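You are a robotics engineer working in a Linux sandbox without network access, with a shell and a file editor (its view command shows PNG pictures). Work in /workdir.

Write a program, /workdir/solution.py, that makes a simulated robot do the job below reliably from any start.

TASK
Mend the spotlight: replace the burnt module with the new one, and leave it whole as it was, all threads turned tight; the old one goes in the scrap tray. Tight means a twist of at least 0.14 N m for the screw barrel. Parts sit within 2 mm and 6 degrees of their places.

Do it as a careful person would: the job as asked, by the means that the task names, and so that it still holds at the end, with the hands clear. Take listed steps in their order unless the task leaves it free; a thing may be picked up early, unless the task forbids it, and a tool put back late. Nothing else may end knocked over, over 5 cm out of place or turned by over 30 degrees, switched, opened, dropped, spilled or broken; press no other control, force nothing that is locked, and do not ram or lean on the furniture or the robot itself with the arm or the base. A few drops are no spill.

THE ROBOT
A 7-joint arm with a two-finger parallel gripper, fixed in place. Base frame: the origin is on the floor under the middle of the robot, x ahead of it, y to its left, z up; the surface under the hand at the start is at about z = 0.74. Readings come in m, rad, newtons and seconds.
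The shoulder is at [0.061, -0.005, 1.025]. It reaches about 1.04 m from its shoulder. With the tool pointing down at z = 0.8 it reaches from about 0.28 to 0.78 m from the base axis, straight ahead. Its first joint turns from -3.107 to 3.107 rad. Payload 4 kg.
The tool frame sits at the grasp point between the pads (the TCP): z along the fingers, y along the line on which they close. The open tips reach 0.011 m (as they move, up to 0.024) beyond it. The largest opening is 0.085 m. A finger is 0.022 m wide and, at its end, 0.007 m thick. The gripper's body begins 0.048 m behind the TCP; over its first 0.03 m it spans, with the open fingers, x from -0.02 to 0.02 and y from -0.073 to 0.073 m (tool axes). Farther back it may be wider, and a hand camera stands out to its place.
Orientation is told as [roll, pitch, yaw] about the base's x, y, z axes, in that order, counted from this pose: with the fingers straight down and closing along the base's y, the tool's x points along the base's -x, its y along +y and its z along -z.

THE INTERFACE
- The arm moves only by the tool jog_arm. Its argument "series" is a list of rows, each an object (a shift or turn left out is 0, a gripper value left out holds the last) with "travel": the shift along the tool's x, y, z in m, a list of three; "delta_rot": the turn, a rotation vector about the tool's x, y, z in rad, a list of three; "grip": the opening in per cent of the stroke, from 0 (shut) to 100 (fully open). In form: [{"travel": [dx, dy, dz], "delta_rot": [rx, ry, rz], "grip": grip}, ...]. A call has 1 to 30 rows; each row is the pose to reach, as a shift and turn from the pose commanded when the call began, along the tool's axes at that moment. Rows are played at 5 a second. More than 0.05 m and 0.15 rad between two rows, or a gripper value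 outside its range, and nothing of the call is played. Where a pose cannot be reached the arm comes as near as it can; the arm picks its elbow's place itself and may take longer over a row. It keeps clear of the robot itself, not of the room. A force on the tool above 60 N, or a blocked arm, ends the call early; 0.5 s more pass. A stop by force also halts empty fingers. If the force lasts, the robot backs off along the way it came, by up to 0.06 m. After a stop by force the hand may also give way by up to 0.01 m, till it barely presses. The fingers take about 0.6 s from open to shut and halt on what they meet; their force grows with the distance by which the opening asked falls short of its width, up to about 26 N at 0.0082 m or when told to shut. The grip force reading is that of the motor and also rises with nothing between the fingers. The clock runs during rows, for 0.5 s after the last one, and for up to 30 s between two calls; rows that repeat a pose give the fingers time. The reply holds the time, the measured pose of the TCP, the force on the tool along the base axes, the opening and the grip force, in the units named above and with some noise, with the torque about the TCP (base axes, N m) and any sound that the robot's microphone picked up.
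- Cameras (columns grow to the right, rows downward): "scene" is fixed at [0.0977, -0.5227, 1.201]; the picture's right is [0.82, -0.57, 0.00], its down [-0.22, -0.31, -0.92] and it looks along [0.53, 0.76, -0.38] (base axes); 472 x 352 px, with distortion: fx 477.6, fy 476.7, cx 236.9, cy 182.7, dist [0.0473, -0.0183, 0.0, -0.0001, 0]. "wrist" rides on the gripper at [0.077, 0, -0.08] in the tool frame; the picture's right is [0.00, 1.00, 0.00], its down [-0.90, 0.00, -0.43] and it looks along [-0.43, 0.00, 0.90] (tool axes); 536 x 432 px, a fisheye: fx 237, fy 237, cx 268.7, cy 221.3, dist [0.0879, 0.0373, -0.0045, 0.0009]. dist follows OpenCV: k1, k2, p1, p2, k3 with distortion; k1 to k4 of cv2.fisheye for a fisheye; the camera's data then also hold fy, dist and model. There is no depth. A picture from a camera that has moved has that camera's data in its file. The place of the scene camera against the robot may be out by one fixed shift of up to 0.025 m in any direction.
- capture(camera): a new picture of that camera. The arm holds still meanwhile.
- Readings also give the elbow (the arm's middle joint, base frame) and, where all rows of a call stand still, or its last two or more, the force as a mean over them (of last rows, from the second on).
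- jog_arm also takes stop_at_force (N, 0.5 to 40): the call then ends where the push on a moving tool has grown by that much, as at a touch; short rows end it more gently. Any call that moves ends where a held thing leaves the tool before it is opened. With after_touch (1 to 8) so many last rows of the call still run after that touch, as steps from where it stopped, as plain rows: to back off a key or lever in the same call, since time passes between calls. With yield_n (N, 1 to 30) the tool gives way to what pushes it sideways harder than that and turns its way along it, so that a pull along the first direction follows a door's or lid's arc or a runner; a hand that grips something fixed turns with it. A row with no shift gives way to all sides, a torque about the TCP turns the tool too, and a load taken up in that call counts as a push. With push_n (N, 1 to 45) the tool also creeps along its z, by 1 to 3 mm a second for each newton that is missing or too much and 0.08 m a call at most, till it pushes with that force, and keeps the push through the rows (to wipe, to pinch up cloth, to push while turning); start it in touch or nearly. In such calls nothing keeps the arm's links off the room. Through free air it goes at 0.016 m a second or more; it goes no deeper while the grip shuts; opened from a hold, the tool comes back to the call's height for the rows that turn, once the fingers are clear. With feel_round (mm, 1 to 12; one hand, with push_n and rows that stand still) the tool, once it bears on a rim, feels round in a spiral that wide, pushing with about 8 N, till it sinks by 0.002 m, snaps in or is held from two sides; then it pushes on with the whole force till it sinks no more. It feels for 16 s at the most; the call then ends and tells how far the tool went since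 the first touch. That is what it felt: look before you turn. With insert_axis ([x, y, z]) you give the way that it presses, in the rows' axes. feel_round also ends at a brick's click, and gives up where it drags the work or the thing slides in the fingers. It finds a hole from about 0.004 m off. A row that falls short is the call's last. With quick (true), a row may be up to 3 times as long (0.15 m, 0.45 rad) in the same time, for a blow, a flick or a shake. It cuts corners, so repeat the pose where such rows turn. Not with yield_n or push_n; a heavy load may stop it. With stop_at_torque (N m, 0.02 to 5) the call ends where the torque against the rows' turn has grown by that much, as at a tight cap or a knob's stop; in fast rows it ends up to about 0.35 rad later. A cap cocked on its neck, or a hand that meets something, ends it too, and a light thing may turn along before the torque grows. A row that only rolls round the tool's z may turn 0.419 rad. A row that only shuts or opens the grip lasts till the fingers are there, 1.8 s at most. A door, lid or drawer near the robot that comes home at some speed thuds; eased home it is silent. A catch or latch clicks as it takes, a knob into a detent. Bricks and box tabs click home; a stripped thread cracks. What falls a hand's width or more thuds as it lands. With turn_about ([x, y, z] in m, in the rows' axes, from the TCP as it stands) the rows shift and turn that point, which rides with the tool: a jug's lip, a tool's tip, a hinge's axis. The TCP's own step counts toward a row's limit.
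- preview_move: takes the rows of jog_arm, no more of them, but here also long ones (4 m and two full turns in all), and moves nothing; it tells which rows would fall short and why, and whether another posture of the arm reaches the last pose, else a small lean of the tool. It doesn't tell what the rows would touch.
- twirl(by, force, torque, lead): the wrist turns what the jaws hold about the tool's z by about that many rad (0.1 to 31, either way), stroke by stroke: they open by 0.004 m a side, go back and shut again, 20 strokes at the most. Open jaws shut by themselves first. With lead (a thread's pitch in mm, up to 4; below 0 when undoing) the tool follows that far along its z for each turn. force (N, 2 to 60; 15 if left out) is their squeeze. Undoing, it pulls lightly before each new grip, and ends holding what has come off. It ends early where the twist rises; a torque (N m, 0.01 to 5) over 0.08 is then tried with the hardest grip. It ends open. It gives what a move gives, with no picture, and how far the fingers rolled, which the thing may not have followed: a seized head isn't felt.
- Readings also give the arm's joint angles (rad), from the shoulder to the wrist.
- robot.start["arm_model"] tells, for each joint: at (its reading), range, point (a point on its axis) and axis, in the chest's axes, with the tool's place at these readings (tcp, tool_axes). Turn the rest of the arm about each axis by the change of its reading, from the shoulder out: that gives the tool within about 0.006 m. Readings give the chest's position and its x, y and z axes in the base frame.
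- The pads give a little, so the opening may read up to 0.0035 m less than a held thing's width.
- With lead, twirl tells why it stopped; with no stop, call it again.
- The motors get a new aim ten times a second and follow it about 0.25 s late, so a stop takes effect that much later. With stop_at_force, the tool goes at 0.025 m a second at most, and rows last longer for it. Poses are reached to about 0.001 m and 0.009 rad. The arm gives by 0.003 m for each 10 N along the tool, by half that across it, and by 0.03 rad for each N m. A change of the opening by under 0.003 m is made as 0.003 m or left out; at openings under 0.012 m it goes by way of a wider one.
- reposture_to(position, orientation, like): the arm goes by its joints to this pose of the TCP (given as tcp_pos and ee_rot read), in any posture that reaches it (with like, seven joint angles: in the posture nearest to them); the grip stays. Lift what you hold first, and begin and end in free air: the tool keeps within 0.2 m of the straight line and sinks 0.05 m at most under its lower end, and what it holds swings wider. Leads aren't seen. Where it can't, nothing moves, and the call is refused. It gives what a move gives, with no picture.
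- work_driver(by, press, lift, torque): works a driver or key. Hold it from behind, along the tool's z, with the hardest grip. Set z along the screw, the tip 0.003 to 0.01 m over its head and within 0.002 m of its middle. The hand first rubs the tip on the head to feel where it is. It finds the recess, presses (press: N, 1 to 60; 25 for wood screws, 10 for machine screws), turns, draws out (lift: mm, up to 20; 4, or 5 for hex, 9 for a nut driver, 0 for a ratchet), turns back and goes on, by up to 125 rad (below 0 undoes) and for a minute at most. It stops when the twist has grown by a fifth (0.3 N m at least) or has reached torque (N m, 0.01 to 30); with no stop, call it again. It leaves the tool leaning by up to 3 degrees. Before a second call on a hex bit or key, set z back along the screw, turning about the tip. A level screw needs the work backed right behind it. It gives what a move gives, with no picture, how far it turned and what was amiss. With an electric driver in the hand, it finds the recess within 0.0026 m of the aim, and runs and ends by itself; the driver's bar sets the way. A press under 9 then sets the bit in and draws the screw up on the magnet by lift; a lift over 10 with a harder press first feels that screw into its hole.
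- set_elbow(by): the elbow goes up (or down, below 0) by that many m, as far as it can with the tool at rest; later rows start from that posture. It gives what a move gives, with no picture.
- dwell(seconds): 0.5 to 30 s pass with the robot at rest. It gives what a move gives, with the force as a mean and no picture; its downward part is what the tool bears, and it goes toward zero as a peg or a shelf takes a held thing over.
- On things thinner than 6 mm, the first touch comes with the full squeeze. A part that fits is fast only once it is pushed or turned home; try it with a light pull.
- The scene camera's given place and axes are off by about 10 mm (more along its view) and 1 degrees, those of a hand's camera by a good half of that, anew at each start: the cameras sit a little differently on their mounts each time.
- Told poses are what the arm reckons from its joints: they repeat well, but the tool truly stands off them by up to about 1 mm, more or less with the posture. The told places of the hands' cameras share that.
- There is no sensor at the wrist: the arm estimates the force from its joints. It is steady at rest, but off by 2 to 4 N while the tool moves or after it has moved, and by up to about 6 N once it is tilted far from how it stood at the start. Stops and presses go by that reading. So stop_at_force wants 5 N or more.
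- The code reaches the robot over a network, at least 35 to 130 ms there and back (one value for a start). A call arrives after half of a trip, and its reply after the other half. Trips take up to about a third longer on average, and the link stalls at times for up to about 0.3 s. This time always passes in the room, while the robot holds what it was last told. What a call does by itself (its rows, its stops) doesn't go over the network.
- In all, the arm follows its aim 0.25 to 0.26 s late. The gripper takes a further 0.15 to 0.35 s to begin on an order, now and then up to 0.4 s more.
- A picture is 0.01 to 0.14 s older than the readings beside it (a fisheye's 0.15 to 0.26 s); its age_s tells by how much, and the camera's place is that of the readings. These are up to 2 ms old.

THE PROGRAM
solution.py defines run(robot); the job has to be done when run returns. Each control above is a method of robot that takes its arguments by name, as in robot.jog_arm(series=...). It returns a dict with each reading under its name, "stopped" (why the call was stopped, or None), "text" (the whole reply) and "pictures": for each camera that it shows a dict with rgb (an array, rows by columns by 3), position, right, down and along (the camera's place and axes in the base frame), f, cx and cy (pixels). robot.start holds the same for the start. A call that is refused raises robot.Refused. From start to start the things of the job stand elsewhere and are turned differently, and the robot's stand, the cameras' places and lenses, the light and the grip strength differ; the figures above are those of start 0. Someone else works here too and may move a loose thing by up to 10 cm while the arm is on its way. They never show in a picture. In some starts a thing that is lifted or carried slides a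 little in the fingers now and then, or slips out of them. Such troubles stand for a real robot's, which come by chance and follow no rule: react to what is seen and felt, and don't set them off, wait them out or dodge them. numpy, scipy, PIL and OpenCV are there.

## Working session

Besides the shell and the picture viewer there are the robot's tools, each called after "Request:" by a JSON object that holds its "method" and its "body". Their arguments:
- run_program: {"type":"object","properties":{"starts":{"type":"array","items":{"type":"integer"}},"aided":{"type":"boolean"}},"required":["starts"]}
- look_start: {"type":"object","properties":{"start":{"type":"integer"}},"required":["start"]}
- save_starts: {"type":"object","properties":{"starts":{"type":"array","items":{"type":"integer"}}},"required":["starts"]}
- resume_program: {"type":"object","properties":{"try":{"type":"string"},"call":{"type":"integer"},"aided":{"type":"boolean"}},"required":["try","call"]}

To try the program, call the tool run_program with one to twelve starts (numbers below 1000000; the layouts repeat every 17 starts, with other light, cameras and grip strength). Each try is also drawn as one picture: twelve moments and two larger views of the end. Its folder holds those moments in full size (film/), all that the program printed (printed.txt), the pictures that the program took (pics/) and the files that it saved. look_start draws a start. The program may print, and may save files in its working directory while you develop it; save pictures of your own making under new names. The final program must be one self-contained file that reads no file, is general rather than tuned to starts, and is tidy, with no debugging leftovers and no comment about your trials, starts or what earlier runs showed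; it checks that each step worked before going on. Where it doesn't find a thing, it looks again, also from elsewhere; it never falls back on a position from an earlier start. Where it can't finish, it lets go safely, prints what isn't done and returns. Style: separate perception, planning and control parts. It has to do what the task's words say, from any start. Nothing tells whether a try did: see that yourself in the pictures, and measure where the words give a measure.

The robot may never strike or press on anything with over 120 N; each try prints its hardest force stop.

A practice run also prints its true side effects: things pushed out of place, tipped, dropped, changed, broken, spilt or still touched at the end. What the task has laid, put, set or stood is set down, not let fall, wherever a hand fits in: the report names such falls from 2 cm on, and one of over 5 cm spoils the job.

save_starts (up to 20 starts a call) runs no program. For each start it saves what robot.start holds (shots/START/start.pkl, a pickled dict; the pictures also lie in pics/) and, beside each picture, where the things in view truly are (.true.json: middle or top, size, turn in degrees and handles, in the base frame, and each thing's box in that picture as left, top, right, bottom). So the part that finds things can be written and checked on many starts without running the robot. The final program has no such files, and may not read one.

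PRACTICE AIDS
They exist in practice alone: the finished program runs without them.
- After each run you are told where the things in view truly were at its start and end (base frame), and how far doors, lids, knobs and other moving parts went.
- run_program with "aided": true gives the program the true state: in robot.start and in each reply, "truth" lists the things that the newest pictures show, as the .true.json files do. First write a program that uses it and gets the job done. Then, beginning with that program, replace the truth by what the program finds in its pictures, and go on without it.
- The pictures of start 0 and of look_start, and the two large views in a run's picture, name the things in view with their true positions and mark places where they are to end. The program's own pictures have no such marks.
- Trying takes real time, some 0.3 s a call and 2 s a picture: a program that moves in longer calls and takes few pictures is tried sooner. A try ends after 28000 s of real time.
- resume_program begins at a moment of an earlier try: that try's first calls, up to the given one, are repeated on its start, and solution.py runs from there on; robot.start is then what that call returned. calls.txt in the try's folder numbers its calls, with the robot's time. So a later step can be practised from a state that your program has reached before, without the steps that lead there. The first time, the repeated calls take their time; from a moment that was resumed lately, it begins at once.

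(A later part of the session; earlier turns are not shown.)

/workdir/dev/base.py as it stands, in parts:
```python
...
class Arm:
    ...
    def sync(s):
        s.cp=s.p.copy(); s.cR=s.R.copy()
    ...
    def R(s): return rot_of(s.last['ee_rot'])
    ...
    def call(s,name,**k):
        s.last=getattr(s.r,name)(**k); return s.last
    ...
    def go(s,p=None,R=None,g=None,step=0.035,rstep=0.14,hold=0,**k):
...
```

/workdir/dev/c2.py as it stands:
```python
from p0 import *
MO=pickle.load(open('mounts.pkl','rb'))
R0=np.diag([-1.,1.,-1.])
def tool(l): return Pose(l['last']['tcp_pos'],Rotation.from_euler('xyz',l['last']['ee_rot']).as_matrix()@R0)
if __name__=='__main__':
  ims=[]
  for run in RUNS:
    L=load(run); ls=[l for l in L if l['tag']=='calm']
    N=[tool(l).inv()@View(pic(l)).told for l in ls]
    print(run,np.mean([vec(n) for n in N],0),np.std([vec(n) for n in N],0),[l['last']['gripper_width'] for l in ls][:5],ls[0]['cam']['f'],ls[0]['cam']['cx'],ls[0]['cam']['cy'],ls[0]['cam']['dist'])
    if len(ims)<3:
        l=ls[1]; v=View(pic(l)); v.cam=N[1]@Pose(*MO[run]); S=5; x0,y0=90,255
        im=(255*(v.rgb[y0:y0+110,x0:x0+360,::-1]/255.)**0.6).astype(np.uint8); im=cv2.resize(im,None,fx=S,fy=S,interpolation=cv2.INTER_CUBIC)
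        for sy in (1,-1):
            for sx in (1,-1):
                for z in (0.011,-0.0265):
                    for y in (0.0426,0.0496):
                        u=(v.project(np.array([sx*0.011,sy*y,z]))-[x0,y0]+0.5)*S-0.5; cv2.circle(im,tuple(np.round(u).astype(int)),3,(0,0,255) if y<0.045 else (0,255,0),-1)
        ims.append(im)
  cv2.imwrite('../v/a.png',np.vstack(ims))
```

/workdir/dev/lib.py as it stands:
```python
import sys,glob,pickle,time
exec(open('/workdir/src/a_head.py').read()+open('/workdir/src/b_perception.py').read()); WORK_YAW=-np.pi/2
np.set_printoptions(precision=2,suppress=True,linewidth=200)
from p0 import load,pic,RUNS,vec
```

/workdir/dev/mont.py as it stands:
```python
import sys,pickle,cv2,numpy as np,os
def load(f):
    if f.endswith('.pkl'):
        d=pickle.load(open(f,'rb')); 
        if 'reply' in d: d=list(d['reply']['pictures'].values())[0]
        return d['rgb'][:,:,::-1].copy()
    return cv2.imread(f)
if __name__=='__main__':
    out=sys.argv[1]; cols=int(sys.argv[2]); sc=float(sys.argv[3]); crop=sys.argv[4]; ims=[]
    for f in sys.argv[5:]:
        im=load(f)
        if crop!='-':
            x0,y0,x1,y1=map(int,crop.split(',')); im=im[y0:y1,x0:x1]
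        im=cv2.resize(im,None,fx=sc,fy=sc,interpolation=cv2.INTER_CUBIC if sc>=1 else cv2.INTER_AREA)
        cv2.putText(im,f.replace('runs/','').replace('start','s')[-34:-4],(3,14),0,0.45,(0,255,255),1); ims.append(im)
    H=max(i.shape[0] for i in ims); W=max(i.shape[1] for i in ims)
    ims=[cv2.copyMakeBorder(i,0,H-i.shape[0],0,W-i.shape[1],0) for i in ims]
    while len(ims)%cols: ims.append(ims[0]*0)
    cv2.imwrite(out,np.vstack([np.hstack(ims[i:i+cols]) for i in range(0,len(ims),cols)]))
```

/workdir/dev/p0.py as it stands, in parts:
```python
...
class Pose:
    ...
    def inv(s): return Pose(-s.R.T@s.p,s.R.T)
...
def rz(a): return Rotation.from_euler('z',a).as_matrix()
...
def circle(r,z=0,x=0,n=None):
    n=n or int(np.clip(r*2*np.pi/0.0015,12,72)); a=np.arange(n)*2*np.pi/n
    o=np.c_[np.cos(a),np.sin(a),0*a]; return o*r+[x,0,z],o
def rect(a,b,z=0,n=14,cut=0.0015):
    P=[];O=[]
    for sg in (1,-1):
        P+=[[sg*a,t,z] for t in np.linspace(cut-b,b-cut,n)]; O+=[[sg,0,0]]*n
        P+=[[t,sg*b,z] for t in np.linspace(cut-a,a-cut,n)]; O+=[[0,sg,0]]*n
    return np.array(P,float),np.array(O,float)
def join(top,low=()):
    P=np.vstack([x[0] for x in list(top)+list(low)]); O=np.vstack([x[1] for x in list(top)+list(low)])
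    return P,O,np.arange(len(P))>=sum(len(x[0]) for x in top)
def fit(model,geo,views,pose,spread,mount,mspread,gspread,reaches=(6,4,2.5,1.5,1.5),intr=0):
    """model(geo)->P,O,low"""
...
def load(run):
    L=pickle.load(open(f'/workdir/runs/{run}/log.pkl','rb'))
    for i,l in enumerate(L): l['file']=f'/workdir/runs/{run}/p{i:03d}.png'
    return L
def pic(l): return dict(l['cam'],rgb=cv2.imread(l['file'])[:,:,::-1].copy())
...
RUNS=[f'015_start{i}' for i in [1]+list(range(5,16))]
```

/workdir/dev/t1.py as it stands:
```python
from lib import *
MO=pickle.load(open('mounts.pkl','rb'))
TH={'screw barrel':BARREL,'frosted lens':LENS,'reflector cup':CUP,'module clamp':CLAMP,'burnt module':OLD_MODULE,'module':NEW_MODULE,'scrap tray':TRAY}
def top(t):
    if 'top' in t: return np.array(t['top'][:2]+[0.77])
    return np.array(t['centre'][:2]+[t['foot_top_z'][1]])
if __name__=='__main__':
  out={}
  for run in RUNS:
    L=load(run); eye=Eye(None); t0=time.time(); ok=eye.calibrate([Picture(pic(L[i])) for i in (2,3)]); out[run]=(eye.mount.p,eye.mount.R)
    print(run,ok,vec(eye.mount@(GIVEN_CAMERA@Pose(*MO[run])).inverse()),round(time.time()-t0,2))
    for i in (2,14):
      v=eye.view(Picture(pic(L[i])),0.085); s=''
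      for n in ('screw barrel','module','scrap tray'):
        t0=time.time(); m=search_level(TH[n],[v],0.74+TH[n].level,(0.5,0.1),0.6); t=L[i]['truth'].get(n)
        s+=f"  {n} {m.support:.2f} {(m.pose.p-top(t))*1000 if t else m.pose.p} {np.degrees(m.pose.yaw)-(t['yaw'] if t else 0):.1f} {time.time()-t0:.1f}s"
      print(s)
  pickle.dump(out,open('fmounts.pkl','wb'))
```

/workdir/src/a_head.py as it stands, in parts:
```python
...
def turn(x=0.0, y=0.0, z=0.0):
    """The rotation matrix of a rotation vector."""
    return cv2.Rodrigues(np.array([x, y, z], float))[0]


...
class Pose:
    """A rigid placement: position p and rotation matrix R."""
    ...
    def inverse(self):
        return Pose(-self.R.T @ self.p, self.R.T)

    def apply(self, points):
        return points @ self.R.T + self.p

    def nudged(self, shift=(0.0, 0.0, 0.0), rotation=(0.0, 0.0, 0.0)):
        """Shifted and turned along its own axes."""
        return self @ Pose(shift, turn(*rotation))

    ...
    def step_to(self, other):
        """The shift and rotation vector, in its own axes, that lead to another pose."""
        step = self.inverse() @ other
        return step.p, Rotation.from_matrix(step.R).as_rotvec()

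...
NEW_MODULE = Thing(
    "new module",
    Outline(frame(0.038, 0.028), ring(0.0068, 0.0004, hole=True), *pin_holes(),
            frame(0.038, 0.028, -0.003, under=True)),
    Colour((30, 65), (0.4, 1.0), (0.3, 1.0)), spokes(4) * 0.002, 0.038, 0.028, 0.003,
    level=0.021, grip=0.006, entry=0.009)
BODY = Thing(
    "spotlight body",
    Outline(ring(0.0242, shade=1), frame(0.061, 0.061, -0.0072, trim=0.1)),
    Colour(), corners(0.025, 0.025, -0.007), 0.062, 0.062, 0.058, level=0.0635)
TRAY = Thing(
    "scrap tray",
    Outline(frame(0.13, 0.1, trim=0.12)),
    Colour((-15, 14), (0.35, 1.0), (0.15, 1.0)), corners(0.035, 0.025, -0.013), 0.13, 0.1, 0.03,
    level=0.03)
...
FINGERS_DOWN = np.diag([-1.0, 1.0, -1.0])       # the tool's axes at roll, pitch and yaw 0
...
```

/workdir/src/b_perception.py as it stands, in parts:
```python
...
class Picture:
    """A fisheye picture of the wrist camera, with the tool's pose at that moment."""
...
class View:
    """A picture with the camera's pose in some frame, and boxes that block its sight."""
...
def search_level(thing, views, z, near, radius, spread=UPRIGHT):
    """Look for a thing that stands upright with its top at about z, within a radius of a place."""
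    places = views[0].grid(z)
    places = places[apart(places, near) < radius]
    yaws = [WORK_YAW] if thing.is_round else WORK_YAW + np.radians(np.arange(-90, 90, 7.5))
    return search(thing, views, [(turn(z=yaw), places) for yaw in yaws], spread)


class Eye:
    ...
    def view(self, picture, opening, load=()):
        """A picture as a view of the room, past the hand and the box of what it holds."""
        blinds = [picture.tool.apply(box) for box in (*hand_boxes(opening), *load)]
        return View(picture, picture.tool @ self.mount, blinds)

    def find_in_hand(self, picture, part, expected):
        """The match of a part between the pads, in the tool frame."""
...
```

```bash
cd /workdir && sed -i 's/Outline(frame(0.13, 0.1, trim=0.12))/Outline(frame(0.1266, 0.096, -0.0015, trim=0.12))/' src/a_head.py && cd dev && cat > t3.py <<'EOF'
from t1 import *
FM=pickle.load(open('fmounts.pkl','rb'))
from collections import defaultdict
S=defaultdict(list)
for run in RUNS:
    L=load(run); eye=Eye(None); eye.mount=Pose(*FM[run]); V={}
    for i,l in enumerate(L):
        if ':' not in l['tag']: continue
        n,tag=l['tag'].split(':'); th=TH[n]; t=l['truth'].get(n)
        if t is None or t['tilt']>8: break
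        P=Picture(pic(l)); w=l['last']['gripper_width']; tp=top(t); wh='lamp' if tp[2]>0.81 else 'table'
        def rec(key,m,p,tp=tp):
            S[key].append(np.r_[m.support,(p-tp)*1000])
            if m.support<0.75: print('LOW',run,i,key,S[key][-1])
        if tag=='above':
            va=eye.view(P,w); m=search_level(th,[va],tp[2],tp,0.12); rec((n,wh,tag),m,m.pose.p); pose=m.pose
            for o in TH.values():
                if o not in(th,TRAY):
                    m=search_level(o,[va],0.74+(o.level if wh=='lamp' and o is not NEW_MODULE else 0.076 if wh=='lamp' else o.height),tp,0.02)
                    if m.support>0.5: print('FALSE',run,i,n,wh,'as',o.name,round(m.support,2),(m.pose.p-tp)*1000)
        elif tag=='hover':
            m=fit(th,[va,eye.view(P,w)],pose,UPRIGHT); rec((n,wh,'two'),m,m.pose.p); pose=m.pose
            m=fit(th,[va,eye.view(P,w)],pose,FREE); S[(n,wh,'tilt')].append([m.support,np.degrees(m.pose.tilt),0,0])
        elif tag=='shut':
            hold=P.tool.inverse()@pose; e=Rotation.from_matrix(FINGERS_DOWN@hold.R).as_rotvec(); hold=Pose(hold.p*[1,0,1],FINGERS_DOWN@turn(y=e[1]))
            m=eye.find_in_hand(P,th,hold); rec((n,'hand','shut'),m,m.pose.p,hold.p); h0=m.pose
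        elif tag in('lifted','high','seat','over','down'):
            m=eye.find_in_hand(P,th,hold); rec((n,'hand','later'),m,m.pose.p,h0.p)
            if np.linalg.norm(m.pose.p-h0.p)>0.0008: print('SLID',run,i,n,tag,round(m.support,2),(m.pose.p-h0.p)*1000,np.degrees(h0.step_to(m.pose)[1])); hold=h0=m.pose
            if tag=='seat' and n in('module','module clamp') and i>70:
                v=eye.view(P,w,[hold.apply(th.box)]); b=top(l['truth']['spotlight body']); b[2]=0.8035; m=search_level(BODY,[v],0.8035,b,0.01); rec(('body',n,''),m,m.pose.p,b)
        elif tag=='left':
            m=search_level(th,[eye.view(P,w)],tp[2],tp,0.01); rec((n,wh,tag),m,m.pose.p)
for k in sorted(S):
    a=np.array(S[k]); print(k,len(a),'sup',a[:,0].min().round(2),np.median(a[:,0]).round(2),'med',np.median(a[:,1:],0).round(2),'sd',a[:,1:].std(0).round(2))
EOF
time python3 t3.py
```

```text
LOW 015_start1 44 ('reflector cup', 'lamp', 'two') [ 0.742 -0.244 -0.119  1.383]
FALSE 015_start1 52 module clamp lamp as burnt module 0.54 [  9.778 -11.937  -5.492]
FALSE 015_start1 70 module table as burnt module 0.64 [  4.069  19.186 -10.882]
SLID 015_start1 77 module down 0.91 [-1.532  0.108  2.196] [ 0.001 -1.674 -0.064]
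FALSE 015_start5 52 module clamp lamp as burnt module 0.55 [ -2.754   3.127 -12.006]
LOW 015_start5 53 ('module clamp', 'lamp', 'two') [ 0.56   0.058 -1.822  0.236]
SLID 015_start5 57 module clamp seat 0.95 [-0.812  0.052  4.628] [-0.041  1.095  0.293]
FALSE 015_start5 70 module table as burnt module 0.7 [ 4.803 -8.066 -6.053]
FALSE 015_start5 79 module clamp table as burnt module 0.75 [-0.302 -0.272  0.028]
SLID 015_start5 85 module clamp over 0.91 [0.397 0.017 1.052] [0.003 0.075 0.393]
LOW 015_start6 27 ('screw barrel', 'hand', 'shut') [ 0.738 -0.24   0.004  0.875]
FALSE 015_start6 52 module clamp lamp as burnt module 0.52 [ 9.609 -6.78  -0.7  ]
SLID 015_start6 68 burnt module down 0.77 [-1.668  0.08   2.229] [ 0.007 -0.527 -0.135]
FALSE 015_start6 70 module table as burnt module 0.7 [ 4.347 -7.775 -7.557]
LOW 015_start7 27 ('screw barrel', 'hand', 'shut') [ 0.745 -0.229  0.046 -0.17 ]
FALSE 015_start7 52 module clamp lamp as burnt module 0.57 [-3.512  6.04  -8.713]
LOW 015_start7 68 ('burnt module', 'hand', 'later') [ 0.729  0.01  -0.022 -0.024]
FALSE 015_start7 70 module table as burnt module 0.52 [  8.837 -13.209  -9.574]
SLID 015_start8 28 screw barrel lifted 0.81 [ 0.747 -0.086  0.287] [ 0.07  -0.221  0.   ]
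FALSE 015_start8 52 module clamp lamp as burnt module 0.55 [-11.263   7.514  -7.141]
LOW 015_start8 63 ('burnt module', 'hand', 'shut') [ 0.643 -0.436 -0.126 -0.125]
LOW 015_start8 66 ('burnt module', 'hand', 'later') [ 0.743 -0.05  -0.056 -0.068]
FALSE 015_start8 70 module table as burnt module 0.7 [ 4.228 -8.517 -7.597]
FALSE 015_start8 79 module clamp table as burnt module 0.54 [  3.018   4.576 -15.156]
FALSE 015_start8 88 reflector cup table as frosted lens 0.97 [ -0.746  -3.302 -15.557]
LOW 015_start9 48 ('reflector cup', 'hand', 'later') [ 0.703  0.017 -0.016 -0.   ]
LOW 015_start9 65 ('burnt module', 'hand', 'later') [ 0.657 -0.017 -0.024 -0.393]
LOW 015_start9 66 ('burnt module', 'hand', 'later') [ 0.686  0.149 -0.006 -0.308]
FALSE 015_start9 70 module table as burnt module 0.57 [ -0.452 -10.378  -1.315]
SLID 015_start10 28 screw barrel lifted 0.99 [ 0.034 -0.276 16.222] [ 0.316  0.268 -0.012]
SLID 015_start10 30 screw barrel seat 0.99 [-1.381 -0.076 -0.014] [ 0.376  5.388 -0.006]
LOW 015_start11 26 ('screw barrel', 'lamp', 'two') [ 0.742 -0.115  0.347 -0.259]
SLID 015_start11 28 screw barrel lifted 0.79 [-1.58  0.14  1.64] [-0.133  0.201  0.015]
SLID 015_start11 46 reflector cup lifted 0.87 [-0.508  0.027  0.681] [-0.001 -0.513 -0.014]
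FALSE 015_start11 52 module clamp lamp as burnt module 0.61 [ 2.908  5.686 -8.646]
LOW 015_start11 64 ('burnt module', 'hand', 'later') [0.657 0.616 0.012 0.361]
LOW 015_start11 65 ('burnt module', 'hand', 'later') [ 0.729  0.504 -0.007 -0.473]
LOW 015_start11 66 ('burnt module', 'hand', 'later') [ 0.743 -0.068 -0.011  0.069]
FALSE 015_start11 70 module table as burnt module 0.7 [ 3.935 -6.713 -7.77 ]
LOW 015_start11 78 ('module', 'lamp', 'left') [ 0.744 -0.508  0.191  0.191]
SLID 015_start12 28 screw barrel lifted 0.85 [-0.66  -0.023  0.917] [ 0.046 -0.399  0.   ]
LOW 015_start12 35 ('frosted lens', 'lamp', 'two') [   0.151 -125.026    2.113  -23.297]
FALSE 015_start12 43 reflector cup lamp as frosted lens 0.51 [-3.405  1.432  3.832]
FALSE 015_start12 52 module clamp lamp as burnt module 0.54 [ -2.861   5.872 -10.019]
LOW 015_start12 63 ('burnt module', 'hand', 'shut') [ 0.729 -0.104 -0.231 -0.062]
LOW 015_start12 66 ('burnt module', 'hand', 'later') [ 0.629 -0.045  0.02   0.011]
FALSE 015_start12 70 module table as burnt module 0.62 [  0.132 -10.64   -0.737]
FALSE 015_start12 79 module clamp table as burnt module 0.54 [  3.996   5.456 -11.205]
SLID 015_start13 47 reflector cup high 0.83 [ 0.227 -0.031 -2.08 ] [-0.022  0.213 -0.017]
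SLID 015_start13 48 reflector cup seat 0.8 [ 0.009  0.01  -1.792] [ 0.011 -0.281  0.   ]
FALSE 015_start13 52 module clamp lamp as burnt module 0.55 [ 10.368 -11.858  -4.739]
SLID 015_start13 64 burnt module lifted 0.8 [ 1.31  -0.19  -2.139] [-0.014  1.875 -0.049]
FALSE 015_start13 70 module table as burnt module 0.59 [ 0.462 -9.99  -0.718]
FALSE 015_start13 79 module clamp table as burnt module 0.52 [-3.75  -4.399 -0.747]
LOW 015_start14 27 ('screw barrel', 'hand', 'shut') [ 0.723 -0.232  0.052  0.126]
SLID 015_start14 28 screw barrel lifted 0.8 [-3.038 -0.03   1.099] [ 0.035 -0.419 -0.02 ]
SLID 015_start14 30 screw barrel seat 0.98 [0.52  0.025 6.322] [-0.026  0.85   0.002]
LOW 015_start14 35 ('frosted lens', 'lamp', 'two') [   0.092 -126.779    2.302  -24.32 ]
SLID 015_start14 40 frosted lens over 0.96 [ 0.604 -0.065 -0.658] [-0.002  0.435 -0.001]
FALSE 015_start14 52 module clamp lamp as burnt module 0.52 [10.846 -8.158 -1.4  ]
SLID 015_start14 65 burnt module high 0.89 [-1.773  0.069  2.085] [ 0.005 -0.747  0.359]
FALSE 015_start14 70 module table as burnt module 0.71 [ 4.146  5.271 -7.24 ]
SLID 015_start14 83 module clamp high 0.97 [-0.631 -0.008  4.503] [-0.013 -0.901  0.003]
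SLID 015_start15 28 screw barrel lifted 0.77 [ 1.01  -0.151  0.164] [ 0.165 -0.422 -0.   ]
FALSE 015_start15 52 module clamp lamp as burnt module 0.52 [  9.211 -11.221  -5.118]
SLID 015_start15 64 burnt module lifted 0.83 [ 1.046 -0.064 -1.193] [-0.073  2.165  0.058]
FALSE 015_start15 70 module table as burnt module 0.52 [ 11.59   15.054 -20.904]
FALSE 015_start15 79 module clamp table as burnt module 0.75 [-0.119 -1.398 -0.703]
SLID 015_start15 86 module clamp down 0.95 [-0.223  0.061 -2.768] [-0.084 -1.208  0.015]
('body', 'module', '') 11 sup 0.81 0.93 med [ 0.05 -0.24 -0.01] sd [0.38 0.72 0.68]
('body', 'module clamp', '') 11 sup 0.8 0.9 med [ 0.01 -0.18 -0.22] sd [0.29 0.73 0.68]
('burnt module', 'hand', 'later') 55 sup 0.63 0.83 med [-0.03 -0.01  0.  ] sd [0.43 0.06 0.55]
('burnt module', 'hand', 'shut') 11 sup 0.64 0.81 med [-0.44 -0.13  0.2 ] sd [0.52 0.08 0.75]
('burnt module', 'lamp', 'above') 11 sup 0.84 0.91 med [ 0.01 -0.16 -0.73] sd [0.32 0.65 0.67]
('burnt module', 'lamp', 'tilt') 11 sup 0.86 0.88 med [0.67 0.   0.  ] sd [0.57 0.   0.  ]
('burnt module', 'lamp', 'two') 11 sup 0.8 0.88 med [-0.05 -0.05  0.04] sd [0.32 0.65 0.88]
('burnt module', 'table', 'left') 11 sup 0.9 0.94 med [-0.44 -0.69 -1.23] sd [0.6  0.77 0.65]
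('frosted lens', 'hand', 'later') 60 sup 0.79 0.95 med [ 0.11  0.   -0.04] sd [0.13 0.04 0.13]
('frosted lens', 'hand', 'shut') 12 sup 0.8 0.88 med [-0.08 -0.08  0.18] sd [1.29 0.03 8.72]
('frosted lens', 'lamp', 'above') 11 sup 0.94 0.97 med [-0.52  0.35  0.04] sd [48.16  1.15  8.9 ]
('frosted lens', 'lamp', 'left') 1 sup 0.9 0.9 med [ 0.06 -1.02 -1.58] sd [0. 0. 0.]
('frosted lens', 'lamp', 'tilt') 11 sup 0.08 0.9 med [0.48 0.   0.  ] sd [0.27 0.   0.  ]
('frosted lens', 'lamp', 'two') 11 sup 0.09 0.9 med [-0.51  0.37 -0.08] sd [48.42  1.13  9.21]
('frosted lens', 'table', 'above') 1 sup 1.0 1.0 med [-0.11 -1.14 -0.86] sd [0. 0. 0.]
('frosted lens', 'table', 'left') 11 sup 1.0 1.0 med [-0.19 -0.01  0.06] sd [0.53 0.76 0.38]
('frosted lens', 'table', 'tilt') 1 sup 1.0 1.0 med [0.05 0.   0.  ] sd [0. 0. 0.]
('frosted lens', 'table', 'two') 1 sup 1.0 1.0 med [-0.11 -1.25 -2.32] sd [0. 0. 0.]
('module', 'hand', 'later') 55 sup 0.81 0.89 med [-0.02 -0.02 -0.02] sd [0.21 0.03 0.32]
('module', 'hand', 'shut') 11 sup 0.87 0.93 med [-0.2  -0.07  0.27] sd [0.15 0.03 0.32]
('module', 'lamp', 'left') 11 sup 0.74 0.85 med [-0.05 -0.4  -0.25] sd [0.49 0.61 0.53]
('module', 'table', 'above') 11 sup 1.0 1.0 med [-0.    0.08 -0.31] sd [0.33 0.84 0.62]
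('module', 'table', 'tilt') 11 sup 0.88 0.88 med [0.6 0.  0. ] sd [0.36 0.   0.  ]
('module', 'table', 'two') 11 sup 0.88 0.9 med [-0.04  0.04 -0.05] sd [0.29 0.82 0.63]
('module clamp', 'hand', 'later') 110 sup 0.87 0.94 med [-0.07 -0.    0.05] sd [0.13 0.03 0.68]
('module clamp', 'hand', 'shut') 22 sup 0.93 0.97 med [-0.2  -0.11  0.04] sd [0.21 0.03 0.57]
('module clamp', 'lamp', 'above') 11 sup 0.96 0.98 med [ 0.11 -0.13 -0.12] sd [0.4  0.99 0.69]
('module clamp', 'lamp', 'left') 10 sup 0.94 0.95 med [-0.03 -0.08 -0.49] sd [0.24 1.04 0.68]
('module clamp', 'lamp', 'tilt') 11 sup 0.57 0.94 med [0.45 0.   0.  ] sd [0.22 0.   0.  ]
('module clamp', 'lamp', 'two') 11 sup 0.56 0.94 med [ 0.06 -0.16  0.04] sd [0.32 0.98 0.56]
('module clamp', 'table', 'above') 11 sup 0.99 1.0 med [ 0.25 -0.28 -0.64] sd [0.63 0.65 0.53]
('module clamp', 'table', 'left') 11 sup 0.99 1.0 med [ 0.39 -0.5  -0.6 ] sd [0.48 0.62 0.53]
('module clamp', 'table', 'tilt') 11 sup 0.78 0.99 med [0.54 0.   0.  ] sd [0.3 0.  0. ]
('module clamp', 'table', 'two') 11 sup 0.79 0.99 med [ 0.21 -0.38 -0.43] sd [0.61 0.68 1.16]
('reflector cup', 'hand', 'later') 60 sup 0.7 0.88 med [0.01 0.01 0.01] sd [0.11 0.03 0.38]
('reflector cup', 'hand', 'shut') 12 sup 0.85 0.91 med [ 0.04 -0.02  0.03] sd [0.18 0.03 0.78]
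('reflector cup', 'lamp', 'above') 11 sup 0.92 0.95 med [-0.38  0.1  -0.05] sd [0.45 0.84 0.61]
('reflector cup', 'lamp', 'left') 1 sup 0.98 0.98 med [-0.55 -1.15 -1.45] sd [0. 0. 0.]
('reflector cup', 'lamp', 'tilt') 11 sup 0.73 0.95 med [0.46 0.   0.  ] sd [0.25 0.   0.  ]
('reflector cup', 'lamp', 'two') 11 sup 0.74 0.94 med [-0.36  0.11  0.05] sd [0.42 0.84 0.76]
('reflector cup', 'table', 'above') 1 sup 0.98 0.98 med [-0.46 -1.7  -1.47] sd [0. 0. 0.]
('reflector cup', 'table', 'left') 11 sup 0.9 0.96 med [ 0.03 -0.06  0.05] sd [0.54 0.78 0.51]
('reflector cup', 'table', 'tilt') 1 sup 0.93 0.93 med [0.24 0.   0.  ] sd [0. 0. 0.]
('reflector cup', 'table', 'two') 1 sup 0.93 0.93 med [-0.38 -1.67 -1.15] sd [0. 0. 0.]
('screw barrel', 'hand', 'later') 65 sup 0.76 0.84 med [ 0.18 -0.02 -0.  ] sd [0.54 0.08 2.15]
('screw barrel', 'hand', 'shut') 13 sup 0.72 0.81 med [-0.21  0.   -0.08] sd [0.14 0.05 0.42]
('screw barrel', 'lamp', 'above') 12 sup 0.85 0.93 med [-0.08  0.15  0.01] sd [0.52 0.66 0.73]
('screw barrel', 'lamp', 'left') 1 sup 0.9 0.9 med [-0.64 -1.51 -3.74] sd [0. 0. 0.]
('screw barrel', 'lamp', 'tilt') 12 sup 0.77 0.89 med [0.94 0.   0.  ] sd [0.32 0.   0.  ]
('screw barrel', 'lamp', 'two') 12 sup 0.74 0.85 med [-0.06  0.   -0.25] sd [0.43 0.7  0.83]
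('screw barrel', 'table', 'above') 1 sup 0.88 0.88 med [-0.61 -1.2  -1.61] sd [0. 0. 0.]
('screw barrel', 'table', 'left') 12 sup 0.93 0.96 med [ 0.12 -1.05 -1.6 ] sd [0.53 0.6  0.51]
('screw barrel', 'table', 'tilt') 1 sup 0.89 0.89 med [0.91 0.   0.  ] sd [0. 0. 0.]
('screw barrel', 'table', 'two') 1 sup 0.88 0.88 med [-0.79 -1.16 -1.44] sd [0. 0. 0.]
real	1m35.893s
user	1m34.736s
sys	0m0.993s
```

```bash
cd /workdir/dev && cat > t4.py <<'EOF'
from t1 import *
from collections import defaultdict
S=defaultdict(list)
for run in RUNS:
    L=load(run)
    for i,l in enumerate(L[2:],2):
        if 'lost' in l['tag']: continue
        c=l['cam']; cam=Pose(c['position'],Rotation.from_matrix(np.column_stack([c['right'],c['down'],c['along']])).as_matrix()); d=((cam@GIVEN_CAMERA.inverse()).p-l['last']['tcp_pos'])*1000
        S[l['tag'].split(':')[-1]].append(d)
        if np.linalg.norm(d)>1.0 or (run,i) in(('015_start5',52),('015_start5',53),('015_start1',43),('015_start1',44)): print(run,i,l['tag'],d,(l['cmd'][0]-l['last']['tcp_pos'])*1000,c['age_s'],l['last']['chest position'],l['last']['chest axes'][0],l['last']['chest axes'][2])
for k in S: print(k,np.mean(S[k],0),np.std(S[k],0))
EOF
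python3 t4.py; grep -h SLID ../runs/015*/log.txt; grep -n "module clamp" ../runs/015_start5/log.txt | head -8
```

```text
015_start1 43 reflector cup:above [ 0.321 -0.044 -0.058] [ 0.9   -0.3    0.675] 0.246 [0.0, 0.0, 1.0249] [1.0, 0.0, 0.0] [0.0, 0.0, 1.0]
015_start1 44 reflector cup:hover [ 0.143 -0.122  0.325] [1.05  0.6   0.525] 0.227 [0.0, 0.0, 1.0249] [1.0, 0.0, 0.0] [0.0, 0.0, 1.0]
015_start5 52 module clamp:above [-0.136 -0.503  0.009] [0.45  0.375 0.675] 0.174 [0.0002, 0.0, 1.0248] [1.0, 0.0, 0.0] [0.0, 0.0, 1.0]
015_start5 53 module clamp:hover [-0.914 -0.46  -0.033] [0.15 0.3  0.75] 0.182 [0.0002, 0.0, 1.0248] [1.0, 0.0, 0.0] [0.0, 0.0, 1.0]
015_start13 56 module clamp:high [0.533 0.299 0.801] [0.175 0.45  0.4  ] 0.233 [0.0002, 0.0, 1.0247] [1.0, 0.0, -0.0001] [0.0001, 0.0, 1.0]
015_start14 56 module clamp:high [ 0.184 -0.29   1.291] [ 0.375 -0.225  1.2  ] 0.229 [-0.0, -0.0, 1.0248] [1.0, 0.0, -0.0001] [0.0001, 0.0, 1.0]
015_start14 70 module:above [-0.004 -0.929  0.422] [-0.45  -0.675  0.3  ] 0.227 [-0.0001, -0.0, 1.0248] [1.0, 0.0, 0.0] [0.0, 0.0, 1.0]
survey [0.052 0.02  0.034] [0.171 0.258 0.182]
calm [ 0.076 -0.036  0.004] [0.227 0.259 0.183]
calb [ 0.073 -0.017  0.024] [0.22  0.277 0.176]
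above [ 0.087 -0.078  0.041] [0.216 0.265 0.183]
hover [ 0.077 -0.081  0.019] [0.242 0.3   0.184]
shut [ 0.089 -0.077  0.008] [0.214 0.281 0.171]
lifted [ 0.078 -0.068 -0.033] [0.224 0.288 0.164]
high [ 0.134 -0.064  0.057] [0.266 0.29  0.288]
seat [ 0.108 -0.059  0.042] [0.24  0.255 0.161]
over [ 0.105 -0.051  0.055] [0.201 0.257 0.18 ]
down [ 0.105 -0.069 -0.003] [0.187 0.268 0.171]
left [ 0.062 -0.073 -0.013] [0.193 0.264 0.166]
!! SLID screw barrel:lifted [ 0.2861  0.8783 16.3008] 1 161.3
!! SLID screw barrel:seat [ 2.0023 -0.5875 -0.4037] 5 166.0
!! SLID reflector cup:high [-0.1005  0.3422 -4.3004] 0 217.8
!! SLID screw barrel:seat [ 0.3991 -0.22    6.3055] 0 178.4
!! SLID module clamp:high [ 0.2159 -0.5134  3.2969] 0 353.3
!! SLID module clamp:down [ 0.7057  0.6413 -2.7988] 2 356.9
!! SLID module clamp:seat [-0.3037 -0.7716  3.696 ] 2 257.1
25:     54 module clamp:shut inhand [ 0.1 -0.9 19.3] tilt 0 w 0.03 ff 37.6
28:     55 module clamp:lifted inhand [ 0.2 -0.9 19.4] tilt 0 w 0.03 ff 37.6
29:     56 module clamp:high inhand [-0.4 -0.4 19.2] tilt 0 w 0.03 ff 37.9
30:!! MOVED reflector cup [0.491 0.409 0.756] [0.484 0.419 0.755] -113.0 58 module clamp:seat 257.1
31:!! SLID module clamp:seat [-0.3037 -0.7716  3.696 ] 2 257.1
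32:     57 module clamp:seat inhand [-0.7 -1.2 22.9] tilt 2 w 0.03 ff 37.6
33:     58 module clamp:over inhand [-1.  -0.8 22.6] tilt 2 w 0.03 ff 38.1
35:     59 module clamp:down inhand [-1.3 -0.6 23.3] tilt 2 w 0.03 ff 37.5
```

```bash
cd /workdir/dev && cat > t5.py <<'EOF'
from t1 import *
FM=pickle.load(open('fmounts.pkl','rb'))
A=[];B=[];C=[]
for run in RUNS:
    if run=='015_start10': continue
    L=load(run); eye=Eye(None); eye.mount=Pose(*FM[run])
    for i,l in enumerate(L):
        if not l['tag'].endswith('hover'): continue
        n=l['tag'].split(':')[0]; th=TH[n]; t=l['truth'][n]
        if t['tilt']>3: continue
        r=[]
        for k in (L[i-1],l):
            P=Picture(pic(k)); v=eye.view(P,0.085); m=search_level(th,[v],top(t)[2],top(t),0.006,(.01,.01,0,0,0,.3)); r.append((m.pose.p,P.tool.p-k['last']['tcp_pos'],P.tool.p-(k['cmd'][0]-0.25*np.array(k['last']['tcp_pos']))/0.75))
        A.append((r[1][0]-r[0][0])*1000); B.append((r[1][1]-r[0][1])*1000); C.append((r[1][2]-r[0][2])*1000)
        if run in('015_start5','015_start1','015_start8'): print(run,n,A[-1],B[-1],C[-1])
A=np.array(A);B=np.array(B);C=np.array(C)
print('x cam',A[:,0].std(),'tcp',(A-B)[:,0].std(),'cmd',(A-C)[:,0].std(),np.linalg.lstsq(np.c_[B[:,0],C[:,0],np.ones(len(A))],A[:,0],rcond=None)[0])
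EOF
python3 t5.py
```

```text
015_start1 screw barrel [0.023 0.088 0.   ] [ 0.06   0.394 -0.109] [ 0.56  -0.306 -0.309]
015_start1 frosted lens [-0.184 -0.069  0.   ] [-0.17  -0.036 -0.165] [ 0.13  -0.236 -0.765]
015_start1 reflector cup [-0.789 -1.02   0.   ] [-0.178 -0.079  0.383] [-0.378 -1.279  0.583]
015_start1 module clamp [-0.045  0.205  0.   ] [0.058 0.164 0.041] [ 0.058  0.164 -0.159]
015_start1 burnt module [-0.318  0.417  0.   ] [-0.299  0.2   -0.6  ] [ 0.601  0.2   -0.1  ]
015_start1 module [ 0.169 -0.127  0.   ] [ 0.045 -0.116  0.016] [ 0.345 -0.216  0.016]
015_start1 module clamp [ 0.735 -0.474  0.   ] [ 0.169 -0.046 -0.156] [0.469 0.254 0.044]
015_start5 screw barrel [ 0.216 -0.15   0.   ] [-0.003  0.143  0.265] [ 0.797  0.243 -0.035]
015_start5 frosted lens [ 0.247 -0.536  0.   ] [-0.005 -0.282  0.183] [-0.005  0.218 -0.417]
015_start5 reflector cup [ 0.189 -0.331  0.   ] [ 0.04  -0.02  -0.075] [-0.56   0.68  -0.375]
015_start5 module clamp [-0.893 -0.078  0.   ] [-0.779  0.043 -0.041] [-0.379  0.143 -0.141]
015_start5 burnt module [ 0.285 -0.112  0.   ] [-0.074  0.005  0.395] [0.479 0.314 0.195]
015_start5 module [-0.303 -0.019  0.   ] [-0.355  0.06   0.131] [-0.255  0.36  -0.169]
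015_start5 module clamp [0.039 0.04  0.   ] [-0.117 -0.184 -0.016] [-0.217 -0.184 -0.116]
015_start8 screw barrel [-0.223  1.317  0.   ] [-0.093  0.154 -0.155] [-0.293  0.154 -0.055]
015_start8 frosted lens [0.202 0.301 0.   ] [ 0.33  -0.543  0.041] [ 0.23   0.457 -0.259]
015_start8 reflector cup [-0.286  0.467  0.   ] [-0.138 -0.029  0.028] [-0.038  0.171 -0.072]
015_start8 module clamp [-0.293  0.265  0.   ] [ 0.157 -0.4    0.1  ] [ 0.457 -0.2    0.4  ]
015_start8 burnt module [-0.08   1.189  0.   ] [-0.081  0.514  0.086] [ 1.219 -0.286  0.286]
015_start8 module [-0.083  0.821  0.   ] [ 0.144 -0.189 -0.11 ] [ 0.391  0.121 -0.21 ]
015_start8 module clamp [-0.569  2.062  0.   ] [-0.098  0.243 -0.141] [-0.898  0.843 -0.741]
015_start8 reflector cup [0.16  0.584 0.   ] [ 0.184  0.207 -0.107] [ 0.584  0.207 -0.107]
015_start8 frosted lens [0.095 1.283 0.   ] [0.244 0.371 0.227] [-0.256  0.671  0.527]
015_start8 screw barrel [-0.221  0.758  0.   ] [0.111 0.484 0.103] [-0.589  0.684  0.503]
x cam 0.2858516456004364 tcp 0.22581648568050897 cmd 0.4697302926979763 [0.734 0.098 0.023]
```

```bash
cd /workdir && (cat dev/base.py; cat <<'EOF'
def run(robot):
    a=Arm(robot); Y=-np.pi/2
    a.call('reposture_to',position=[0.55,0.05,1.08],orientation=[0,0,Y],like=[0.1,0.4,0,1.3,0,1.45,1.47]); a.sync()
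    def cam():
        r=robot.capture(camera='wrist'); c=r['pictures']['wrist']; R=np.column_stack([c['right'],c['down'],c['along']])
        return np.array(c['position'])+R@np.array([0,0.077*0.9028-0.0798*0.43,0.077*0.43+0.0798*0.9028])
    for k,p in enumerate(([0.55,0.1,0.95],[0.6,0.15,0.93],[0.5,0.15,0.9])):
        a.go(p,hold=2 if k else 0); out=[('jog',a.p)]
        for s in (0,0,0.3,0.3,0.5,1):
            time.sleep(s); out.append((s,cam()))
        for i in range(3):
            a.call('dwell',seconds=0.5); out.append(('dwell',a.p)); out.append(('cam',cam()))
        print(' '.join(f'{n}{np.round((q-p)*1000,1)}' for n,q in out))
EOF
) > solution.py
```

```text
(no output)
```

Request:
{"method": "run_program", "body": {"starts": [5], "aided": true}}

```text
start 5: the program ran to its end; ended at 28 s after 40 calls; force stops 0; side effects: none; picture: runs/016_start5/film.png
truly, at the start (base frame, m): module middle [0.602, 0.38, 0.759], turned -90.0 degrees; frosted lens middle [0.642, 0.18, 0.852], turned -90.0 degrees; screw barrel middle [0.642, 0.18, 0.829], turned -90.0 degrees; scrap tray top [0.607, -0.08, 0.744], turned -124.0 degrees; spotlight body middle [0.642, 0.18, 0.784], turned -90.0 degrees; scrap tray middle [0.607, -0.08, 0.755], turned -124.0 degrees
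truly, at the end (base frame, m): module middle [0.602, 0.38, 0.759], turned -90.0 degrees; frosted lens middle [0.642, 0.18, 0.852], turned -90.0 degrees; screw barrel middle [0.642, 0.18, 0.829], turned -90.0 degrees; scrap tray top [0.607, -0.08, 0.744], turned -124.0 degrees; spotlight body middle [0.642, 0.18, 0.784], turned -90.0 degrees; scrap tray middle [0.607, -0.08, 0.755], turned -124.0 degrees; leaflet middle [0.869, 0.056, 0.873], turned -81.0 degrees
jog[-0.1 -1.1 -0.1] 0[-0.5 -1.2  0.1] 0[-0.4 -1.1 -0. ] 0.3[-0.4 -1.2  0. ] 0.3[-0.3 -1.2  0.2] 0.5[-0.3 -1.2  0.1] 1[-0.3 -1.2  0.1] dwell[-0.1 -1.1 -0.1] cam[-0.3 -1.2  0.1] dwell[-0.1 -1.2 -0.1] cam[-0.3 -1.2  0.1] dwell[-0.1 -1.2 -0.1] cam[-0.3 -1.2  0.1]
jog[ 0.1 -0.2 -0.2] 0[-0.  -0.6 -0.1] 0[-0.1 -0.6  0. ] 0.3[-0.1 -0.7  0.1] 0.3[-0.1 -0.7  0.2] 0.5[-0.1 -0.7  0. ] 1[-0.1 -0.7  0. ] dwell[ 0.1 -0.3 -0.1] cam[-0.1 -0.7  0. ] dwell[ 0.1 -0.3 -0.1] cam[-0.1 -0.6  0. ] dwell[ 0.1 -0.3 -0.1] cam[-0.1 -0.7  0. ]
jog[ 0.1 -1.   0. ] 0[-0.1 -1.2  0.1] 0[-0.1 -1.2  0.1] 0.3[ 0.  -1.2  0.1] 0.3[ 0.  -1.2  0. ] 0.5[ 0.  -1.2  0. ] 1[ 0.  -1.2  0. ] dwell[ 0.2 -1.   0. ] cam[ 0.  -1.2  0. ] dwell[ 0.2 -1.   0. ] cam[ 0.  -1.2  0. ] dwell[ 0.2 -1.   0. ] cam[ 0.  -1.2  0. ]
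```

```bash
cd /workdir/dev && cat > c7.py <<'EOF'
from c2 import *
a=np.arcsin(0.4300); NOM=Pose([0.077,0,-0.0798],np.column_stack([[0,1,0],[-np.cos(a),0,-np.sin(a)],[-np.sin(a),0,np.cos(a)]]))
def module(g): return join([rect(g[0],g[1]),circle(g[2],g[5],n=28),circle(g[3],0,g[4],n=12),circle(g[3],0,-g[4],n=12)])
G=np.array([0.019,0.014,0.0068,0.00195,0.014,0.0004])
for wp,wr in ((0,0),(0.5,0.5),(0.75,0.75),(1,1),(1,0),(0.5,0)):
  R=[]
  for run in RUNS:
    L=load(run); ls=[l for l in L if l['tag']=='calm']; V=[View(pic(l)) for l in ls]
    for v,l in zip(V,ls):
        t=v.told@NOM.inv(); d=t.inv()@tool(l); v.told=t.nudged(np.r_[d.p*wp,Rotation.from_matrix(d.R).as_rotvec()*wr])@NOM
    c=np.array(ls[0]['truth']['module']['centre']); c[2]=0.761
    r=fit(module,G,V,Pose(c,rz(-np.pi/2)),[.01,.01,.01,0.003,0.003,.1],Pose(*MO[run]),[.01]*3+[.02]*3,0,reaches=(5,3,2,1.5,1.5))
    R.append(r['med'].mean())
  print(wp,wr,np.round(R,2),np.mean(R).round(3))
EOF
python3 c7.py
```

```text
0 0 [0.29 0.22 0.25 0.33 0.38 0.2  0.28 0.21 0.33 0.18 0.3  0.3 ] 0.27
0.5 0.5 [0.29 0.2  0.26 0.27 0.32 0.18 0.26 0.21 0.31 0.18 0.29 0.24] 0.25
0.75 0.75 [0.29 0.2  0.27 0.25 0.3  0.2  0.25 0.22 0.31 0.19 0.29 0.23] 0.249
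1 1 [0.31 0.22 0.27 0.23 0.28 0.22 0.25 0.22 0.31 0.21 0.29 0.22] 0.253
1 0 [0.29 0.23 0.26 0.26 0.29 0.23 0.23 0.22 0.29 0.2  0.3  0.22] 0.251
0.5 0 [0.27 0.2  0.25 0.28 0.32 0.19 0.25 0.21 0.3  0.18 0.29 0.25] 0.248
```

```bash
cd /workdir && python3 dev/mont.py v/a.png 4 5 225,235,315,325 runs/015_start1/p0{72,76,77}.png runs/015_start13/p063.png runs/015_start6/p0{63,66,67,68}.png runs/015_start14/p0{63,64,65,66}.png
```

```text
(no output)
```

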